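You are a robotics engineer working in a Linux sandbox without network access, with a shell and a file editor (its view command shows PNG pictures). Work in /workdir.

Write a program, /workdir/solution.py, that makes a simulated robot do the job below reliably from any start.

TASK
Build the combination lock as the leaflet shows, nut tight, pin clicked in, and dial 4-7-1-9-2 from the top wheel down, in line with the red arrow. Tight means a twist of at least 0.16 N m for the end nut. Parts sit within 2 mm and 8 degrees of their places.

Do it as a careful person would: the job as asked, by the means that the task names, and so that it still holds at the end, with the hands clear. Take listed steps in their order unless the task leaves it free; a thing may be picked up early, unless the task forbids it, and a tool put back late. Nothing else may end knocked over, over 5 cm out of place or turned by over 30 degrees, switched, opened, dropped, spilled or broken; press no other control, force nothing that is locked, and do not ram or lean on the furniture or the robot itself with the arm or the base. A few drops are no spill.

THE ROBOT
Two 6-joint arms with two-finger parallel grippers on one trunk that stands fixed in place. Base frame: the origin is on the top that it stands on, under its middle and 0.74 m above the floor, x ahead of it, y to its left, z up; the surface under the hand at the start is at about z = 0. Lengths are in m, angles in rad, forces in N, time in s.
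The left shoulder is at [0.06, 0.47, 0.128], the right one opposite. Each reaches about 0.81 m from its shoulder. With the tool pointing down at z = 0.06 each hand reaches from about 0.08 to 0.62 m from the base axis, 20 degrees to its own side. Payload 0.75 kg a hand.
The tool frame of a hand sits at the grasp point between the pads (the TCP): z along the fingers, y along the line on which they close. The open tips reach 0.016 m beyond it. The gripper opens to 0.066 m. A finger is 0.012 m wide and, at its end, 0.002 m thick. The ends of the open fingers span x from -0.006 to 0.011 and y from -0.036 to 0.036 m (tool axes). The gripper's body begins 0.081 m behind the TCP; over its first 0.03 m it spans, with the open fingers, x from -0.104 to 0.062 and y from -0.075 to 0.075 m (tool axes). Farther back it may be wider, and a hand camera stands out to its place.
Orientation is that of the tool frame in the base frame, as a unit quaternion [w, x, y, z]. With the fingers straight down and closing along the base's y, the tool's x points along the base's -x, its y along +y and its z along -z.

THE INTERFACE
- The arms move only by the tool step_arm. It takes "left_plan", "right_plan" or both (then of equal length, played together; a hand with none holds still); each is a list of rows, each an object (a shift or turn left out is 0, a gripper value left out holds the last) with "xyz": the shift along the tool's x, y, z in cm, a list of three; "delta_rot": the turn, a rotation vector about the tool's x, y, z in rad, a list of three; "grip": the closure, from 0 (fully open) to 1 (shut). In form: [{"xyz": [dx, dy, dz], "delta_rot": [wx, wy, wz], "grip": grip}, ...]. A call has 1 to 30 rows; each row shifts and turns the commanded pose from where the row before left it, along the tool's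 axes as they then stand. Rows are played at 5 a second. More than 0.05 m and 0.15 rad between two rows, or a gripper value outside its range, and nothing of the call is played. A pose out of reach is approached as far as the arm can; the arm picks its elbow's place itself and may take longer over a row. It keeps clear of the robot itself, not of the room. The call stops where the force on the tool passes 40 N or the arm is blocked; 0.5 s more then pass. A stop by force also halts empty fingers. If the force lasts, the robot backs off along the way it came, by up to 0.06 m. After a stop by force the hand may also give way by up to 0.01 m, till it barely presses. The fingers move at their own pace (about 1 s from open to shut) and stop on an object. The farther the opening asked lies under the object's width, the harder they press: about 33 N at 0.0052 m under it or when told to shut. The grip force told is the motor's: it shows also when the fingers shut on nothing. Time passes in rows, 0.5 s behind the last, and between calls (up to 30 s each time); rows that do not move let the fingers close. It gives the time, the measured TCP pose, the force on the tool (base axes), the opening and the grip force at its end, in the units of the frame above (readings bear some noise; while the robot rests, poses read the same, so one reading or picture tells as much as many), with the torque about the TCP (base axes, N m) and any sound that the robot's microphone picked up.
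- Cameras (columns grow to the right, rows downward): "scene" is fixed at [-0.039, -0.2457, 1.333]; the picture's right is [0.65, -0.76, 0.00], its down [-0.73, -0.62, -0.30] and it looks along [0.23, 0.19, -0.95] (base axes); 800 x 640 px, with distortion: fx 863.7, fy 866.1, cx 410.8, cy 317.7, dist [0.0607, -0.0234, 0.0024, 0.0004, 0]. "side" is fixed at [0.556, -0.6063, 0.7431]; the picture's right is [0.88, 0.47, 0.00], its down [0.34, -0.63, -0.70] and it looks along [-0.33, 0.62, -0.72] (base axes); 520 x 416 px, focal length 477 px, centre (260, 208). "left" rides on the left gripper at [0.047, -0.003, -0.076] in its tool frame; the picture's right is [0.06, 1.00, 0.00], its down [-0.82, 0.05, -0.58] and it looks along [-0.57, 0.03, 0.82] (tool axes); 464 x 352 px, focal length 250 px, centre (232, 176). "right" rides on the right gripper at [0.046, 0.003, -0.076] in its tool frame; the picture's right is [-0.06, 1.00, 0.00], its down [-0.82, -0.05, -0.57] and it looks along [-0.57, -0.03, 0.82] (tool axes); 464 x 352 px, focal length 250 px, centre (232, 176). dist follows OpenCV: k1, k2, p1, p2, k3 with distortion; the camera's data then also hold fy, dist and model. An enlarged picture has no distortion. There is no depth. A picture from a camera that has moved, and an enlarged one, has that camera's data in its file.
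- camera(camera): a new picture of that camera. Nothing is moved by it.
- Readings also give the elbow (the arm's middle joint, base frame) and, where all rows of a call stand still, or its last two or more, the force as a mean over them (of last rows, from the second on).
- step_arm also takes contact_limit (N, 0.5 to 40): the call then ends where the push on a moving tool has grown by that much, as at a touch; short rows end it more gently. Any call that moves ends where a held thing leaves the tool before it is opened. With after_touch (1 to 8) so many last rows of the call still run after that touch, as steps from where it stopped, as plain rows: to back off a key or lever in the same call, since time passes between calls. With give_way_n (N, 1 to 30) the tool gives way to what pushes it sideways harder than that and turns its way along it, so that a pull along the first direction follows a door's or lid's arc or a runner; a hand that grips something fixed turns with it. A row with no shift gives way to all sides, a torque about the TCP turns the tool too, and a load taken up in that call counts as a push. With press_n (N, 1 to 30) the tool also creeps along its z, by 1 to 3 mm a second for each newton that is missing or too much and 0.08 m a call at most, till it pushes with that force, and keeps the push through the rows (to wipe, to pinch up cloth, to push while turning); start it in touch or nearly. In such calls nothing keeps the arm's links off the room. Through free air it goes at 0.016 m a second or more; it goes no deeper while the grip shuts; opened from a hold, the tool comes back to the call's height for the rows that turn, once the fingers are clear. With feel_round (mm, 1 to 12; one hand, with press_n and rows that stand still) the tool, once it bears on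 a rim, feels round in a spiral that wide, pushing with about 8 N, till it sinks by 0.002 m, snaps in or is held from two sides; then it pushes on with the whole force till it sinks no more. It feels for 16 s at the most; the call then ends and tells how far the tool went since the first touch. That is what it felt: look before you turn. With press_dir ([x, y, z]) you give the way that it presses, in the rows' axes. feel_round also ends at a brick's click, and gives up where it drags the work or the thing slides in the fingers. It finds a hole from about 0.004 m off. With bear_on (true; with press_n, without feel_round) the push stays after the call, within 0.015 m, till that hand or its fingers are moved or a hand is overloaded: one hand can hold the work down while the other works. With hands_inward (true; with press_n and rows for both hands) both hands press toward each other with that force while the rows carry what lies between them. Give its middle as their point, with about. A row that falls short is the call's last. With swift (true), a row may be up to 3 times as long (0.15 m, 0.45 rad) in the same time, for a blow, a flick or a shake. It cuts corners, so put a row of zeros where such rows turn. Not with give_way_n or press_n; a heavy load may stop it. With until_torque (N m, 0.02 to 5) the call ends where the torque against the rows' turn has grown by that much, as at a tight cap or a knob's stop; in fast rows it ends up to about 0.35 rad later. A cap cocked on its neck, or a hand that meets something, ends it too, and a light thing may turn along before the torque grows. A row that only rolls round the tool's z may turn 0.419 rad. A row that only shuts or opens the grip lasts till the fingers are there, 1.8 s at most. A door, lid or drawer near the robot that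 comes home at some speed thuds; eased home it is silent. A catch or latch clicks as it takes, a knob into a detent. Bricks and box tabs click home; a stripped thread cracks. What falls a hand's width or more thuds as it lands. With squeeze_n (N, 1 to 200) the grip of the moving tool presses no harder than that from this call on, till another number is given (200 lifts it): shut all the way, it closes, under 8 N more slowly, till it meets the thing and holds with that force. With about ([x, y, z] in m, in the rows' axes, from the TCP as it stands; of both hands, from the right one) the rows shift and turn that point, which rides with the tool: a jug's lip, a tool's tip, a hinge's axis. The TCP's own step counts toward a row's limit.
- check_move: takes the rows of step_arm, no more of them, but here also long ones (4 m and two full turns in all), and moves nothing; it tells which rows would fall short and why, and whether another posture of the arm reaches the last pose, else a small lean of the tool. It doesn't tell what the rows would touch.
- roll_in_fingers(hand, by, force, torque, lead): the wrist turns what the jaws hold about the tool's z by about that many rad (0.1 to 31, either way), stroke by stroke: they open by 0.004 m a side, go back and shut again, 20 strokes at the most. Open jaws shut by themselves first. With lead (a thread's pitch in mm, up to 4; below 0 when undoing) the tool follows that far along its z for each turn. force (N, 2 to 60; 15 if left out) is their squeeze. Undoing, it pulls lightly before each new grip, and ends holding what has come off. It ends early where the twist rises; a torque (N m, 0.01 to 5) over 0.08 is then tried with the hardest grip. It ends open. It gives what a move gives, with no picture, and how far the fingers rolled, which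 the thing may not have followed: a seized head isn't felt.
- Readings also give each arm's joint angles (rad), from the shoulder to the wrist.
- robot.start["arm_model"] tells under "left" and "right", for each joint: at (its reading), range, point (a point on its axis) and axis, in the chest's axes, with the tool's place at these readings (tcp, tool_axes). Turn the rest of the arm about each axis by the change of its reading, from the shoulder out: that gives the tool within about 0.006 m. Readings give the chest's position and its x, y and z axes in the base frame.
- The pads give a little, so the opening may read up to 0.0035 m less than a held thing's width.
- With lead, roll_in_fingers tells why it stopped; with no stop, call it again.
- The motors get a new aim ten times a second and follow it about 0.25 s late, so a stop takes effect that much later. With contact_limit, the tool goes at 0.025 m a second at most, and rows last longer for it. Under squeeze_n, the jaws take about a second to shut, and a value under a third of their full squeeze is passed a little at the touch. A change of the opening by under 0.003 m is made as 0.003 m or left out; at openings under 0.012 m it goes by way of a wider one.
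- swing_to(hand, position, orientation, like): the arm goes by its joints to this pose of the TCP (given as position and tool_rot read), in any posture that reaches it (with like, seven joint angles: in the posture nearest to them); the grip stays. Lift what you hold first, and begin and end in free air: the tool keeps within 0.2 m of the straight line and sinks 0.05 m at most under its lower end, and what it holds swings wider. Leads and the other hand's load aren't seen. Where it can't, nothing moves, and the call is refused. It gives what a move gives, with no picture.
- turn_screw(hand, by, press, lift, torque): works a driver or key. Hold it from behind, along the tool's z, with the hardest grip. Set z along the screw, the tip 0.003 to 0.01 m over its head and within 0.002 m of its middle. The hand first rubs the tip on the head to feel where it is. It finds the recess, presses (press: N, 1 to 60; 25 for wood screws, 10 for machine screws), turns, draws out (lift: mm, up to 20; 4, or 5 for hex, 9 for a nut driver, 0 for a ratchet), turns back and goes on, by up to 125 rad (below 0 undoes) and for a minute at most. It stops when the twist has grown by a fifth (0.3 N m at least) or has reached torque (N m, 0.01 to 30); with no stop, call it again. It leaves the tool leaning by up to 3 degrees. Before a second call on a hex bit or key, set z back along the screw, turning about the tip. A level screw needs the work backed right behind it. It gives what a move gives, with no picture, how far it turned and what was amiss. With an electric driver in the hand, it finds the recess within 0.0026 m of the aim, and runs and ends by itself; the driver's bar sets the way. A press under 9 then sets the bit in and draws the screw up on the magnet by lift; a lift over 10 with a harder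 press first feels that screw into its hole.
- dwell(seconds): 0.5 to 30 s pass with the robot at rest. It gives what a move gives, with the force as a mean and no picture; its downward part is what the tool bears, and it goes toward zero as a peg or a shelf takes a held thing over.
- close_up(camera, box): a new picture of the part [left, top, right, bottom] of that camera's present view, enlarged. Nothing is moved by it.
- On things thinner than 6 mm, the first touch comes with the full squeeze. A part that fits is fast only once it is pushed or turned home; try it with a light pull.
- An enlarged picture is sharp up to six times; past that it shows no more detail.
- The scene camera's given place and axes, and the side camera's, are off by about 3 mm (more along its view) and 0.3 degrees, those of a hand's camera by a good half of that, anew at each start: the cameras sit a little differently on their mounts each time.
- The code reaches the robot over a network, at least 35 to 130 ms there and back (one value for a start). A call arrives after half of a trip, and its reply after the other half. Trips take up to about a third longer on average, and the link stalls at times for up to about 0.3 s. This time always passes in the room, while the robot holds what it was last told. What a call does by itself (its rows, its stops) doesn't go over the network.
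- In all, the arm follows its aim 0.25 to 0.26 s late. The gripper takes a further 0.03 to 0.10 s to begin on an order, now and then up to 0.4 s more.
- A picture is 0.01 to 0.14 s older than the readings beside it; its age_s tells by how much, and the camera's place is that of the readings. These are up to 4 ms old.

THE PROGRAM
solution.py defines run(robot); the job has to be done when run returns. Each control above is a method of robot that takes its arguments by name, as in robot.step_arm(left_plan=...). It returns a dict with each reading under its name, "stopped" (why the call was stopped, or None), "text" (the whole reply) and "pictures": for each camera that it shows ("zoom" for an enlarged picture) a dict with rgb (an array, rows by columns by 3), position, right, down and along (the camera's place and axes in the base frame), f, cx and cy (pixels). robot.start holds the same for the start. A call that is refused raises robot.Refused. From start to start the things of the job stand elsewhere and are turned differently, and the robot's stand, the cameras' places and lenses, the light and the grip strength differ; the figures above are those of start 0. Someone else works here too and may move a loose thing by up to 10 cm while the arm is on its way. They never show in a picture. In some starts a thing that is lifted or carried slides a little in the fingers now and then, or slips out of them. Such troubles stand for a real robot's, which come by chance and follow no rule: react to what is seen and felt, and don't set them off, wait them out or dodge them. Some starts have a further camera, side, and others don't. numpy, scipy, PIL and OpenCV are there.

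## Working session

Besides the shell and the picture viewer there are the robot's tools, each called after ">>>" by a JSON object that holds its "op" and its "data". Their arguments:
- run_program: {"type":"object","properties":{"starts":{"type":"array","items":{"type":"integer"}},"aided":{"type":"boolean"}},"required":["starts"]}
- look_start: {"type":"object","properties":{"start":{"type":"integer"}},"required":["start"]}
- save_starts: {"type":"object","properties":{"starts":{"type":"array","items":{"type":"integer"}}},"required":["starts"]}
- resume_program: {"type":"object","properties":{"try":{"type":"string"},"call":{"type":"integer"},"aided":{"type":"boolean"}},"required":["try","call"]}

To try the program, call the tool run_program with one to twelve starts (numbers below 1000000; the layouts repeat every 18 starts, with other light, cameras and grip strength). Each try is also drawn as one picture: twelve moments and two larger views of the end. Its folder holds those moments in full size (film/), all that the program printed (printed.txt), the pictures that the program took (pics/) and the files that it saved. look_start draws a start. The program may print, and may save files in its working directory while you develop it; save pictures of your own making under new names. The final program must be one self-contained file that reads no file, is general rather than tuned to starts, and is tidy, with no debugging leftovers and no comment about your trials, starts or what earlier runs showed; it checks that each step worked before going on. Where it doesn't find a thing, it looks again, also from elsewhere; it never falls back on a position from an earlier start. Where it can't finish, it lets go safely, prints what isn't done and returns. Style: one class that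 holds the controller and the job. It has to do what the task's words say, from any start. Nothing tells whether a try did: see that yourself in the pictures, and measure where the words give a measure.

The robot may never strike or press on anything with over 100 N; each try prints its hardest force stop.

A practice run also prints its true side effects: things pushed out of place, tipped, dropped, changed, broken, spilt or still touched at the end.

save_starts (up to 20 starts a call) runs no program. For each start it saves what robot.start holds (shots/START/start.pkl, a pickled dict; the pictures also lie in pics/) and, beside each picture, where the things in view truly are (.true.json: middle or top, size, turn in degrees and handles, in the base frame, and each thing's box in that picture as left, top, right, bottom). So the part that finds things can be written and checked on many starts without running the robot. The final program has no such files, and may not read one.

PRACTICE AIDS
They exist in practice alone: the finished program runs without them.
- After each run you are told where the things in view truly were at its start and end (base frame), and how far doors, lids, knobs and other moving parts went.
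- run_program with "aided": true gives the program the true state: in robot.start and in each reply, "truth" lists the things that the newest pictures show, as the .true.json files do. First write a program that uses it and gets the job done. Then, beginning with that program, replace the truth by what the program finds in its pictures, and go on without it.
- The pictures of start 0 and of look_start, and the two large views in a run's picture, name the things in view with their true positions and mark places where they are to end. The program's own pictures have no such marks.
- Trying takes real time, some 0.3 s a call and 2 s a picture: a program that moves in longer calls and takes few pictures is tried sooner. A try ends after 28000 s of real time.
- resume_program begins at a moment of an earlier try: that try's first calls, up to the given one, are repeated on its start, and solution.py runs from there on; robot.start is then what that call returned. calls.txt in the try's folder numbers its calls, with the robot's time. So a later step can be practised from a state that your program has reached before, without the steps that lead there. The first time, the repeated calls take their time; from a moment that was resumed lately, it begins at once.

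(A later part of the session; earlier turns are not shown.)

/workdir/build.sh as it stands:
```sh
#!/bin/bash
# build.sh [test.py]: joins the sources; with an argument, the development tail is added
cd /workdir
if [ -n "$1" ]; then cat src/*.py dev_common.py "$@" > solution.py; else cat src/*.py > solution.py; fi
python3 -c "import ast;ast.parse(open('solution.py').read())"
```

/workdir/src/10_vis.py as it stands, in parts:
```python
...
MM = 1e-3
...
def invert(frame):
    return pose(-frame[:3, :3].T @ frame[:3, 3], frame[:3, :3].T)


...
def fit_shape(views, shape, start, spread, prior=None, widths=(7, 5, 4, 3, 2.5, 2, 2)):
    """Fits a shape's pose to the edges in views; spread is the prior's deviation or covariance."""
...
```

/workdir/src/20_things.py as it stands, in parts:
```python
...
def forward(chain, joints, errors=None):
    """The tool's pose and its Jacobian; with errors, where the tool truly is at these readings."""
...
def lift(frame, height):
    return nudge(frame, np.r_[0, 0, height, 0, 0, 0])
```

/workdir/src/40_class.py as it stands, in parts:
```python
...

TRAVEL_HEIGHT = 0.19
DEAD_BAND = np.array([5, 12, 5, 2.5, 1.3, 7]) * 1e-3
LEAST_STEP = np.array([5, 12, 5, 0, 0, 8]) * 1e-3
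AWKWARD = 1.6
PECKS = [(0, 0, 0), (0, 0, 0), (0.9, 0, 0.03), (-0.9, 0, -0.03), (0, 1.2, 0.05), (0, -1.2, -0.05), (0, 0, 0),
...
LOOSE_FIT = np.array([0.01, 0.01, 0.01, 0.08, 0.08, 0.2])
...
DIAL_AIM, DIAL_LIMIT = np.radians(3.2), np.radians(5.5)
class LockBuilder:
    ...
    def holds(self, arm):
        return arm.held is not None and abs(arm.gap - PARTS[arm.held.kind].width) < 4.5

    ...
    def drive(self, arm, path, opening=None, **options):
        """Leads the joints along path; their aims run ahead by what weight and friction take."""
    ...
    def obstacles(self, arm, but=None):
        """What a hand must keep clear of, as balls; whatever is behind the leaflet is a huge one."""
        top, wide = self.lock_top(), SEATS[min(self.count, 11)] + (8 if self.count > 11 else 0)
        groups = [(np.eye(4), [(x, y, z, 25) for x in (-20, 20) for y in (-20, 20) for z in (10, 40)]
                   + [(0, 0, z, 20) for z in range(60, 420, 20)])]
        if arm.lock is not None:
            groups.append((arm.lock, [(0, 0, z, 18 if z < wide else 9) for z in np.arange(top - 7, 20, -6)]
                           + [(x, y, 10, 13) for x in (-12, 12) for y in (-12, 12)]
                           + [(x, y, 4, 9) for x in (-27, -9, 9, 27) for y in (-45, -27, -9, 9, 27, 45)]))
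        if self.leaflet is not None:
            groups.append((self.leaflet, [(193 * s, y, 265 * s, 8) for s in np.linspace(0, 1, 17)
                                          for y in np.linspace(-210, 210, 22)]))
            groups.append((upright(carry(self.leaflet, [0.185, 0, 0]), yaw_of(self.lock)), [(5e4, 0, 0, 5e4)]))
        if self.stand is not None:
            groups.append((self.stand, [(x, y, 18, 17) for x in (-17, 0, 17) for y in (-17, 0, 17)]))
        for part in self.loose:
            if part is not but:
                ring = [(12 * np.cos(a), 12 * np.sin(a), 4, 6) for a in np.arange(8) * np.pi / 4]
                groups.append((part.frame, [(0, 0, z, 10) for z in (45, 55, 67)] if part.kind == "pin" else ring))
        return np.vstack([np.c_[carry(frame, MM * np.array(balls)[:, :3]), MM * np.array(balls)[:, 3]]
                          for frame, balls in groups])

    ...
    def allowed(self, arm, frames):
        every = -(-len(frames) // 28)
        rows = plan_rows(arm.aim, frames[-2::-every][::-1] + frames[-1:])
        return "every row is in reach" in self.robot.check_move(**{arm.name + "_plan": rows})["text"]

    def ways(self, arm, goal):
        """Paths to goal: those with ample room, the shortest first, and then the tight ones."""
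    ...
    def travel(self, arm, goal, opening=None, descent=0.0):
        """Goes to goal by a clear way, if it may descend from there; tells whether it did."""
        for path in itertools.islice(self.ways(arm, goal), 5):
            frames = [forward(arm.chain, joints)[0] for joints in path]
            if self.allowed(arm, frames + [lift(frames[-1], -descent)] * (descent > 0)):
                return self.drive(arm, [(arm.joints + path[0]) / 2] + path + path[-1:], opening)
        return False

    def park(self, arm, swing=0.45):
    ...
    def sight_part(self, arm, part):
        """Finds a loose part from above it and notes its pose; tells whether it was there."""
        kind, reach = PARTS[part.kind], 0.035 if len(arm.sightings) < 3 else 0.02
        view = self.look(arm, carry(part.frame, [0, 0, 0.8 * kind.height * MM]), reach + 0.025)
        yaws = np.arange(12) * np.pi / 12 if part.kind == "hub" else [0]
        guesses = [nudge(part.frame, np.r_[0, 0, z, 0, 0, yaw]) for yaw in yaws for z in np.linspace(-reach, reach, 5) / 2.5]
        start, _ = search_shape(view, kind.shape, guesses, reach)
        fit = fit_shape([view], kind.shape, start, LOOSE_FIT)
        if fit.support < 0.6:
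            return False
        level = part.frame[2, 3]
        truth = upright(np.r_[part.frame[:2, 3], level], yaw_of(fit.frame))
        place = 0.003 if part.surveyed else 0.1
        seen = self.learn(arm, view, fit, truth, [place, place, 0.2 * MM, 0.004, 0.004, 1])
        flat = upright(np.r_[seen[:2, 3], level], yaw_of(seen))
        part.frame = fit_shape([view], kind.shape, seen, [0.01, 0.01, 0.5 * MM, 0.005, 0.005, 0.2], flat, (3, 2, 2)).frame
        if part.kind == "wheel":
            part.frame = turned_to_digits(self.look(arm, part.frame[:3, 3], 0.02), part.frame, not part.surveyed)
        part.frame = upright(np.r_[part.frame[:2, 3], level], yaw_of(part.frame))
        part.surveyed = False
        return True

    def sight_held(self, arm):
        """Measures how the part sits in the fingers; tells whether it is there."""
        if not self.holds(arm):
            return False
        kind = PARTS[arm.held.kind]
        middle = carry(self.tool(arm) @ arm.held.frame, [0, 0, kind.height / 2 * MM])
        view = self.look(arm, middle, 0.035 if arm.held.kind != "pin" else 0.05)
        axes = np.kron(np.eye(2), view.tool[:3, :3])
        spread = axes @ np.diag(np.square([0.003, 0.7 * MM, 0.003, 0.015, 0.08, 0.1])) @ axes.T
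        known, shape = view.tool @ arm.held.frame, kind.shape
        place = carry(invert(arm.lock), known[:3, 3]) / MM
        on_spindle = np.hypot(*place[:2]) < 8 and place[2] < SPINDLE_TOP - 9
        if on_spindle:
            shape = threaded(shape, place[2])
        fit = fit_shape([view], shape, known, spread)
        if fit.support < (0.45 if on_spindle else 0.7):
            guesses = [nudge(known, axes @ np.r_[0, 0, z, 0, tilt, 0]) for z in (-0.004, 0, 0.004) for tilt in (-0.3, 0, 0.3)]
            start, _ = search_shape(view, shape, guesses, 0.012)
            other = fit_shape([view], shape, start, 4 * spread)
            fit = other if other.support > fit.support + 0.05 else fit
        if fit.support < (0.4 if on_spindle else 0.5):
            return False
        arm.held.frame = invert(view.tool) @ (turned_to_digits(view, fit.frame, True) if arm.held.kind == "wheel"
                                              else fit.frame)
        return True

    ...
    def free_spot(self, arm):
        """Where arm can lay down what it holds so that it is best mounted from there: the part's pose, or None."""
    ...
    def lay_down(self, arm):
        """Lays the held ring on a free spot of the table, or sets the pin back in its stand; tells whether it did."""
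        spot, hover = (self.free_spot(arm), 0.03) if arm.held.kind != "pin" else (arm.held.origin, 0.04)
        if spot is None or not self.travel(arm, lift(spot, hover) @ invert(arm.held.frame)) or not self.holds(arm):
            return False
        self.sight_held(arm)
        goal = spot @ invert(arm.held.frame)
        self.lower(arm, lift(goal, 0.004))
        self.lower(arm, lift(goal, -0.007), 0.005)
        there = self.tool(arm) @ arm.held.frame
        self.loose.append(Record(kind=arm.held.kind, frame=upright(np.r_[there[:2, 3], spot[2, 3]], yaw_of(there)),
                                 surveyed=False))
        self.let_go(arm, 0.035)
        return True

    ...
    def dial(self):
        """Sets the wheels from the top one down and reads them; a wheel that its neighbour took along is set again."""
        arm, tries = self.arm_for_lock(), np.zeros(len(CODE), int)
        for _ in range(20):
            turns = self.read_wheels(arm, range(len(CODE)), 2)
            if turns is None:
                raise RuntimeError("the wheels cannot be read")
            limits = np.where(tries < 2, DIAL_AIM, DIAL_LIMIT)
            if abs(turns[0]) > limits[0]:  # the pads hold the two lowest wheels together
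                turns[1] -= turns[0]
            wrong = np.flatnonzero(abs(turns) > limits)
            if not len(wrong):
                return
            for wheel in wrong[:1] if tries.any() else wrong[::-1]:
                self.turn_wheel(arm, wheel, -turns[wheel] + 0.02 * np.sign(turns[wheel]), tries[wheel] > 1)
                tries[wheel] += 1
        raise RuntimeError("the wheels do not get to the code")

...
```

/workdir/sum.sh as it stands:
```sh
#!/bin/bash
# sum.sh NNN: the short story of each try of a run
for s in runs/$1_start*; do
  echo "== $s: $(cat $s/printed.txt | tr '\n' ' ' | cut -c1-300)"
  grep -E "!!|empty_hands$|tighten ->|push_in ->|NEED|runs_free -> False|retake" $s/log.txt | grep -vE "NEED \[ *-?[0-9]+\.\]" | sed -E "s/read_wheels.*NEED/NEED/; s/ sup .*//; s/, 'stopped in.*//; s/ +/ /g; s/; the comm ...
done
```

```bash
cd /workdir && python3 - <<'EOF'
import re
p='src/40_class.py'
s=open(p).read()
def rep(a,b):
    global s
    assert s.count(a)==1,(s.count(a),a)
    s=s.replace(a,b)
rep('''        groups = [(np.eye(4), [(x, y, z, 25) for x in (-20, 20) for y in (-20, 20) for z in (10, 40)]
                   + [(0, 0, z, 20) for z in range(60, 420, 20)])]
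''','''        groups = [(np.eye(4), TRUNK)]
''')
rep('''TRAVEL_HEIGHT = 0.19
''','''TRAVEL_HEIGHT = 0.19
TRUNK = ([(x, y, z, 30) for x in (-20, 20) for y in (-20, 20) for z in (0, 26)]
         + [(28 - 0.316 * z, 0, z, 20) for z in range(40, 600, 20)])
''')
rep('''        for path in itertools.islice(self.ways(arm, goal), 5):
            frames = [forward(arm.chain, joints)[0] for joints in path]
            if self.allowed(arm, frames + [lift(frames[-1], -descent)] * (descent > 0)):
                return self.drive(arm, [(arm.joints + path[0]) / 2] + path + path[-1:], opening)
        return False
''','''        start, holding = arm.joints, self.holds(arm)
        for path in itertools.islice(self.ways(arm, goal), 6):
            frames = [forward(arm.chain, joints + arm.sag)[0] for joints in path]
            if self.allowed(arm, frames + [lift(frames[-1], -descent)] * (descent > 0)):
                if self.drive(arm, [(arm.joints + path[0]) / 2] + path + path[-1:], opening):
                    return True
                reached = np.argmin(np.linalg.norm(path - arm.joints, axis=1))
                if self.holds(arm) != holding or not self.drive(arm, path[:reached][::-1] + [start]):
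                    break
        return False
''')
rep('''        """Goes to goal by a clear way, if it may descend from there; tells whether it did."""
''','''        """Goes to goal by a clear way, if it may descend from there; tells whether it did.

        Where a way is cut short, it goes back along it and tries the next."""
''')
rep('''        """Lays the held ring on a free spot of the table, or sets the pin back in its stand; tells whether it did."""
        spot, hover = (self.free_spot(arm), 0.03) if arm.held.kind != "pin" else (arm.held.origin, 0.04)
        if spot is None or not self.travel(arm, lift(spot, hover) @ invert(arm.held.frame)) or not self.holds(arm):
            return False
''','''        """Lays the held ring on a free spot of the table, or else puts the part back; tells whether it did."""
        origin, is_pin = arm.held.origin, arm.held.kind == "pin"
        for spot in [origin] if is_pin else [self.free_spot(arm), origin if origin[2, 3] < MM else None]:
            if (spot is not None and self.holds(arm)
                    and self.travel(arm, lift(spot, 0.04 if is_pin else 0.03) @ invert(arm.held.frame)) and self.holds(arm)):
                break
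        else:
            return False
''')
rep('''        fit = fit_shape([view], kind.shape, start, LOOSE_FIT)
        if fit.support < 0.6:
''','''        fit = fit_shape([view], kind.shape, start, LOOSE_FIT)
        if fit.support < (0.45 if part.kind == "pin" else 0.55):
''')
rep("if fit.support < (0.4 if on_spindle else 0.5):","if fit.support < (0.4 if on_spindle else 0.45):")
rep("limits = np.where(tries < 2, DIAL_AIM, DIAL_LIMIT)","limits = np.interp(tries, [0, 4], [DIAL_AIM, DIAL_LIMIT])")
open(p,'w').write(s)
EOF
./build.sh t9.py t9_run.py; cat e20.py | head -60; for r in 020 021 022 023 024 025 026 028; do ls -d runs/${r}_* 2>/dev/null | wc -l; grep -H -E "!!.*(left the|slip|leaves|out of the)" runs/${r}_*/log.txt | cut -c1-200; done
```

```text
from e15 import *
import time,sys
def one(n):
    rng=np.random.default_rng(n); job=make(n); out=[]
    if job.lock is None or job.leaflet is None: return f'{n} incomplete'
    def drive(arm,path,opening=None,**k):
        arm.joints=path[-1]; arm.read=arm.aim=forward(arm.chain,arm.joints)[0]; arm.parked=None
        if opening is not None: arm.gap=opening
        return True
    job.drive=drive
    job.play=lambda arm,frames,opening=None,**k: drive(arm,[arm.joints],opening)
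    for a in job.arms: a.knows_lock=True; a.sightings=[0]*5
    true={id(p):rng.uniform(-np.pi,np.pi) for p in job.loose}
    def sight_part(arm,part):
        if part.surveyed and part.kind=='wheel': part.frame=upright(part.frame[:3,3],true[id(part)])
        part.surveyed=False; return True
    job.sight_part=sight_part; job.sight_held=lambda arm:True
    def take(arm,kind,frame):
        arm.gap=PARTS[kind].width; arm.held=Record(kind=kind,frame=invert(job.tool(arm))@frame,origin=frame); return True
    job.take=take; job.pass_rim=lambda *a:True
    ld=job.lay_down
    def lay(arm): out.append('(relay)'); return ld(arm)
    job.lay_down=lay
    try:
        for a in job.arms: job.park(a)
        while job.count<13:
            kind=STACK[job.count]
            for a in job.arms: a.tried=[]
            if not any(p.kind==kind for p in job.loose): out.append('missing '+kind); job.count+=1; continue
            arm=job.fetch(kind)
            if arm is None: out.append('FETCHFAIL '+kind); break
            cost=job.mounting_turn(arm,arm.held.frame)[1]
            if job.enter(arm,7) is None: out.append('ENTERFAIL '+kind); break
            if kind=='wheel': out.append('%s%.1f'%(arm.name[0],cost))
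            job.let_go(arm,0.03); 
            if kind=='wheel' and not job.visit_lock(arm,-0.2,-0.4,0.035,0.145): out.append('VISITFAIL')
            job.count+=1
        for a in job.arms: job.park(a)
    except RuntimeError as e: out.append('ERR %s at %d'%(e,job.count))
    return '%d %s'%(n,' '.join(out))
if __name__=='__main__':
    with mp.Pool(2) as p:
        for s in p.imap(one,range(18)): print(s,flush=True)
12
6
runs/021_start0/log.txt: 399.6 c380         !! step_arm {'stopped': 'stopped in row 4 (left hand): the held thing left the tool; the commanded pose is now the measured one', 'stopped in row 4 (left ha
runs/021_start0/log.txt: 612.5 c551          !! step_arm {'stopped': 'stopped in row 18 (right hand): the held thing left the tool; the commanded pose is now the measured one', 'stopped in row 18 (rig
runs/021_start0/log.txt: 636.9 c577          !! step_arm {'stopped': 'stopped in row 1 (right hand): the held thing left the tool; the commanded pose is now the measured one', 'stopped in row 1 (right
runs/021_start13/log.txt: 432.5 c415         !! step_arm {'stopped': 'stopped in row 3 (left hand): the held thing left the tool; the commanded pose is now the measured one', 'stopped in row 3 (left h
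12
runs/022_start37/log.txt: 572.2 c543          !! step_arm {'stopped': 'stopped in row 28 (left hand): the held thing left the tool; the commanded pose is now the measured one', 'stopped in row 28 (lef
runs/022_start37/log.txt: 810.2 c767        !! step_arm {'stopped': 'stopped in row 20 (left hand): the held thing left the tool; the commanded pose is now the measured one', 'stopped in row 20 (left 
runs/022_start37/log.txt: 841.5 c790        !! step_arm {'stopped': 'stopped in row 20 (left hand): the held thing left the tool; the commanded pose is now the measured one', 'stopped in row 20 (left 
runs/022_start37/log.txt: 869.5 c812        !! step_arm {'stopped': 'stopped in row 21 (left hand): the held thing left the tool; the commanded pose is now the measured one', 'stopped in row 21 (left 
runs/022_start37/log.txt: 898.4 c834        !! step_arm {'stopped': 'stopped in row 19 (left hand): the held thing left the tool; the commanded pose is now the measured one', 'stopped in row 19 (left 
runs/022_start37/log.txt: 929.5 c858        !! step_arm {'stopped': 'stopped in row 21 (left hand): the held thing left the tool; the commanded pose is now the measured one', 'stopped in row 21 (left 
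runs/022_start37/log.txt: 961.6 c881        !! step_arm {'stopped': 'stopped in row 21 (left hand): the held thing left the tool; the commanded pose is now the measured one', 'stopped in row 21 (left 
runs/022_start37/log.txt:1055.8 c954        !! step_arm {'stopped': 'stopped in row 20 (left hand): the held thing left the tool; the commanded pose is now the measured one', 'stopped in row 20 (left 
runs/022_start37/log.txt:1086.5 c978        !! step_arm {'stopped': 'stopped in row 19 (left hand): the held thing left the tool; the commanded pose is now the measured one', 'stopped in row 19 (left 
runs/022_start37/log.txt:1117.5 c1002        !! step_arm {'stopped': 'stopped in row 20 (left hand): the held thing left the tool; the commanded pose is now the measured one', 'stopped in row 20 (left
runs/022_start37/log.txt:1178.8 c1055        !! step_arm {'stopped': 'stopped in row 21 (left hand): the held thing left the tool; the commanded pose is now the measured one', 'stopped in row 21 (left
runs/022_start37/log.txt:1240.7 c1103        !! step_arm {'stopped': 'stopped in row 22 (left hand): the held thing left the tool; the commanded pose is now the measured one', 'stopped in row 22 (left
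runs/022_start42/log.txt: 785.1 c770          !! step_arm {'stopped': 'stopped in row 1 (right hand): the held thing left the tool; the commanded pose is now the measured one', 'stopped in row 1 (righ
runs/022_start44/log.txt: 629.2 c566          !! step_arm {'stopped': 'stopped in row 15 (right hand): the held thing left the tool; the commanded pose is now the measured one', 'stopped in row 15 (ri
runs/022_start45/log.txt: 598.8 c504          !! step_arm {'stopped': 'stopped in row 17 (left hand): the held thing left the tool; the commanded pose is now the measured one', 'stopped in row 17 (lef
runs/022_start47/log.txt: 604.3 c522          !! step_arm {'stopped': 'stopped in row 21 (left hand): the held thing left the tool; the commanded pose is now the measured one', 'stopped in row 21 (lef
runs/022_start48/log.txt: 566.6 c544          !! step_arm {'stopped': 'stopped in row 7 (right hand): the held thing left the tool; the commanded pose is now the measured one', 'stopped in row 7 (righ
runs/022_start52/log.txt: 804.8 c903          !! step_arm {'stopped': 'stopped in row 16 (right hand): the held thing left the tool; the commanded pose is now the measured one', 'stopped in row 16 (ri
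runs/022_start52/log.txt:1031.1 c1110        !! step_arm {'stopped': 'stopped in row 21 (right hand): the held thing left the tool; the commanded pose is now the measured one', 'stopped in row 21 (rig
runs/022_start53/log.txt: 658.5 c630          !! step_arm {'stopped': 'stopped in row 8 (left hand): the held thing left the tool; the commanded pose is now the measured one', 'stopped in row 8 (left 
3
runs/023_start37/log.txt: 202.0 c218      !! step_arm {'stopped': 'stopped in row 20 (left hand): the held thing left the tool; the commanded pose is now the measured one', 'stopped in row 20 (left ha
runs/023_start37/log.txt: 226.5 c247      !! step_arm {'stopped': 'stopped in row 14 (left hand): the held thing left the tool; the commanded pose is now the measured one', 'stopped in row 14 (left ha
runs/023_start37/log.txt: 237.0 c258      !! step_arm {'stopped': 'stopped in row 14 (left hand): the held thing left the tool; the commanded pose is now the measured one', 'stopped in row 14 (left ha
runs/023_start37/log.txt: 246.3 c268      !! step_arm {'stopped': 'stopped in row 13 (left hand): the held thing left the tool; the commanded pose is now the measured one', 'stopped in row 13 (left ha
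runs/023_start37/log.txt: 306.1 c340      !! step_arm {'stopped': 'stopped in row 14 (left hand): the held thing left the tool; the commanded pose is now the measured one', 'stopped in row 14 (left ha
runs/023_start44/log.txt: 245.2 c258      !! step_arm {'stopped': 'stopped in row 14 (right hand): the held thing left the tool; the commanded pose is now the measured one', 'stopped in row 14 (right 
runs/023_start44/log.txt: 260.1 c273      !! step_arm {'stopped': 'stopped in row 14 (right hand): the held thing left the tool; the commanded pose is now the measured one', 'stopped in row 14 (right 
runs/023_start44/log.txt: 271.2 c284      !! step_arm {'stopped': 'stopped in row 14 (right hand): the held thing left the tool; the commanded pose is now the measured one', 'stopped in row 14 (right 
runs/023_start44/log.txt: 309.8 c325      !! step_arm {'stopped': 'stopped in row 26 (right hand): the held thing left the tool; the commanded pose is now the measured one', 'stopped in row 26 (right 
runs/023_start51/log.txt: 283.1 c327      !! step_arm {'stopped': 'stopped in row 23 (left hand): the held thing left the tool; the commanded pose is now the measured one', 'stopped in row 23 (left ha
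runs/023_start51/log.txt: 304.8 c352      !! step_arm {'stopped': 'stopped in row 12 (left hand): the held thing left the tool; the commanded pose is now the measured one', 'stopped in row 12 (left ha
runs/023_start51/log.txt: 315.1 c363      !! step_arm {'stopped': 'stopped in row 13 (left hand): the held thing left the tool; the commanded pose is now the measured one', 'stopped in row 13 (left ha
runs/023_start51/log.txt: 325.9 c374      !! step_arm {'stopped': 'stopped in row 14 (left hand): the held thing left the tool; the commanded pose is now the measured one', 'stopped in row 14 (left ha
4
runs/024_start53/log.txt: 452.4 c485      !! step_arm {'stopped': 'stopped in row 11 (left hand): the held thing left the tool; the commanded pose is now the measured one', 'stopped in row 11 (left ha
0
12
runs/026_start107/log.txt: 222.4 c274          !! step_arm {'stopped': 'stopped in row 7 (left hand): the held thing left the tool; the commanded pose is now the measured one', 'stopped in row 7 (left
runs/026_start107/log.txt: 455.6 c507         !! step_arm {'stopped': 'stopped in row 4 (right hand): the held thing left the tool; the commanded pose is now the measured one', 'stopped in row 4 (righ
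12
runs/028_start119/log.txt: 225.2 c207          !! step_arm {'stopped': 'stopped in row 9 (right hand): the held thing left the tool; the commanded pose is now the measured one', 'stopped in row 9 (rig
runs/028_start119/log.txt: 355.2 c329          !! step_arm {'stopped': 'stopped in row 4 (right hand): the held thing left the tool; the commanded pose is now the measured one', 'stopped in row 4 (rig
runs/028_start120/log.txt: 392.8 c406         !! step_arm {'stopped': 'stopped in row 3 (right hand): the held thing left the tool; the commanded pose is now the measured one', 'stopped in row 3 (righ
runs/028_start121/log.txt: 288.1 c303         !! step_arm {'stopped': 'stopped in row 3 (right hand): the held thing left the tool; the commanded pose is now the measured one', 'stopped in row 3 (righgrep: runs/025_*/log.txt: No such file or directory
```

```bash
cd /workdir && ./sum.sh 028 | cut -c1-900
```

```text
== runs/028_start112: 
 670.8 c619 tighten -> 0.2565 ; 673.1 c623 empty_hands; 758.5 c719 !!  {'heard': 'snap'}; 762.1 c723 push_in -> True   [ -6. -6. -3. -12. 7.]  [-4. -3. -1. -2. 8.]  [-2. -3. -3. -5. 6.]  [-0. -2. -1. -2. 8.]  [-1. -2. -1. -2. 1.]; 884.5 c832 empty_hands;
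== runs/028_start113: Not done: the left arm finds no free way back; left to do: nut, pin, dialling. The hands are not parked: the left arm finds no free way back. 
 630.2 c532 !!  {'left hand out of reach, approached as far as the arm can': "row 4 (row 4: the arm would meet the robot's body; s; 630.2 c532 empty_hands; 632.2 c536 !!  {'heard': 'thud'}; 632.2 c541 empty_hands;
== runs/028_start114: 
 44.9 c045 empty_hands; 795.2 c746 tighten -> 0.2591 ; 845.8 c795 !!  {'heard': 'snap'}; 850.8 c800 push_in -> True   [ -7. -4. -7. -13. 7.]  [ 3. 5. 1. -2. 4.]  [ 2. 1. -0. -2. 3.]; 930.9 c873 empty_hands;
== runs/028_start115: 
 746.9 c713 tighten -> 0.2512 ; 832.9 c796 !!  {'heard': 'snap'}; 836.4 c800 push_in -> True   [-6. -5. -2. -9. 9.]  [-2. -1. -2. -2. 6.]  [-2. -1. -6. -5. -1.]  [-2. -1. -1. 1. -1.]; 942.6 c893 empty_hands;
== runs/028_start116: 
 180.8 c191 empty_hands; 738.2 c824 tighten -> 0.2507 ; 777.9 c864 !!  {'heard': 'snap'}; 782.6 c869 push_in -> True   [ -7. -2. -5. -13. 9.]  [-5. -2. 1. 2. 10.]  [-2. -0. 1. 1. 9.]  [-4. -2. -6. -6. 2.]  [-4. -2. -0. -2. 5.]; 920.5 c993 empty_hands;
== runs/028_start117: 
 601.7 c565 tighten -> 0.2508 ; 654.2 c614 !!  {'heard': 'snap'}; 659.8 c620 push_in -> True   [ -7. -2. -4. -11. 7.]  [-2. -2. 2. -1. 8.]  [-4. -5. -1. -3. -2.]  [-3. -3. 1. -1. 1.]; 782.9 c722 empty_hands;
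== runs/028_start118: 
 786.0 c727 tighten -> 0.2559 ; 885.1 c822 !!  {'heard': 'snap'}; 888.8 c826 push_in -> True   [ -5. -4. -3. -10. 9.]  [-4. -3. -4. -3. -0.]  [-4. -2. -3. -2. 1.]; 984.3 c908 empty_hands;
== runs/028_start119: 
 225.2 c207 !!  {'stopped': 'stopped in row 9 (right hand): the held thing left the tool; 232.6 c214 empty_hands; 355.2 c329 !!  {'stopped': 'stopped in row 4 (right hand): the held thing left the tool; 364.1 c336 empty_hands; 831.6 c751 tighten -> 0.2566 ; 891.7 c807 !!  {'heard': 'snap'}; 896.6 c812 push_in -> True   [ -8. -6. -5. -12. 7.]  [-3. -2. 3. -2. 5.]  [-3. -2. 3. -2. 2.]; 981.8 c882 empty_hands;
== runs/028_start120: 
 392.8 c406 !!  {'stopped': 'stopped in row 3 (right hand): the held thing left the tool; 746.8 c698 tighten -> 0.2539 ; 811.5 c759 !!  {'heard': 'snap'}; 815.3 c763 push_in -> True   [ -6. -5. -3. -11. 9.]  [-2. -1. -0. 2. 4.]  [-2. -2. -0. 1. 2.]; 889.5 c826 empty_hands;
== runs/028_start121: 
 99.3 c095 empty_hands; 288.1 c303 !!  {'stopped': 'stopped in row 3 (right hand): the held thing left the tool; 696.8 c674 tighten -> 0.2643 ; 738.0 c717 !!  {'heard': 'snap'}; 743.0 c722 push_in -> True   [ -7. -5. -4. -11. 8.]  [-7. -4. -1. -1. 17.]  [-2. -3. -5. -4. 14.]  [-3. -4. -1. -1. 17.]  [-2. -3. -2. -2. 16.]  [-3. -4. -7. -7. 1.]  [-2. -3. -7. -5. 4.]  [-3. -4. -2. -0. 7.]  [-2. -4. -1. -1. -0.]; 985.4 c945 empty_hands;
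== runs/028_start122: 
 740.2 c698 tighten -> 0.2595 ; 789.5 c748 !!  {'heard': 'snap'}; 794.4 c753 push_in -> True   [ -9. -6. -5. -12. 6.]  [-1. -3. -2. -1. 4.]  [-1. -4. -3. -2. 1.]  [-0. -3. -1. -1. 2.]; 902.9 c854 empty_hands;
== runs/028_start123: 
 56.1 c116 empty_hands; 716.3 c704 tighten -> 0.2535 ; 765.6 c749 !!  {'heard': 'snap'}; 771.6 c755 push_in -> True   [ -6. -2. -4. -11. 8.]  [-1. -0. 2. -2. 11.]  [-2. -1. -3. -8. 1.]  [-2. -1. 1. 2. 5.]; 886.7 c854 empty_hands;
```

```bash
cd /workdir && time python3 e20.py
```

```text
0 r0.0 r0.0 r0.0 l0.0 l0.0 (relay)
1 l0.0 l0.0 l0.0 l0.1 (relay) l0.0
2 l0.0 r0.0 r0.0 r0.1 (relay) l0.0
3 r0.1 r0.0 (relay) r0.0 (relay) r0.0 (relay) r0.1 (relay)
4 r0.1 r0.0 r0.0 r0.1 r0.4 (relay)
5 r0.1 r0.0 r0.1 r0.1 r0.0
6 r0.1 r0.0 r0.1 r0.0 r0.5 (relay)
7 l0.0 r0.0 r0.0 (relay) l0.0 r0.0
8 r0.0 r0.0 r0.0 r0.1 r0.3 (relay)
9 r0.0 l0.0 r0.0 r0.0 l0.1
10 (relay) l0.1 r0.0 r0.0 r0.0 r0.3 (relay)
11 l0.2 r0.1 r0.0 r0.1 r0.1
12 r0.1 r0.0 r0.1 r0.0 (relay) r0.0 (relay)
13 r0.0 r0.0 r0.0 r0.0 r0.9
14 r0.0 r0.0 r0.0 r0.1 l0.0 (relay)
15 r0.0 r0.0 r0.0 r0.0 (relay) l0.0
16 r0.0 r0.0 r0.0 r0.0 r0.0 (relay)
17 l0.1 l0.3 (relay) l0.1 (relay) l0.0 (relay) l0.0
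real	0m49.248s
user	1m32.953s
sys	0m0.112s
```

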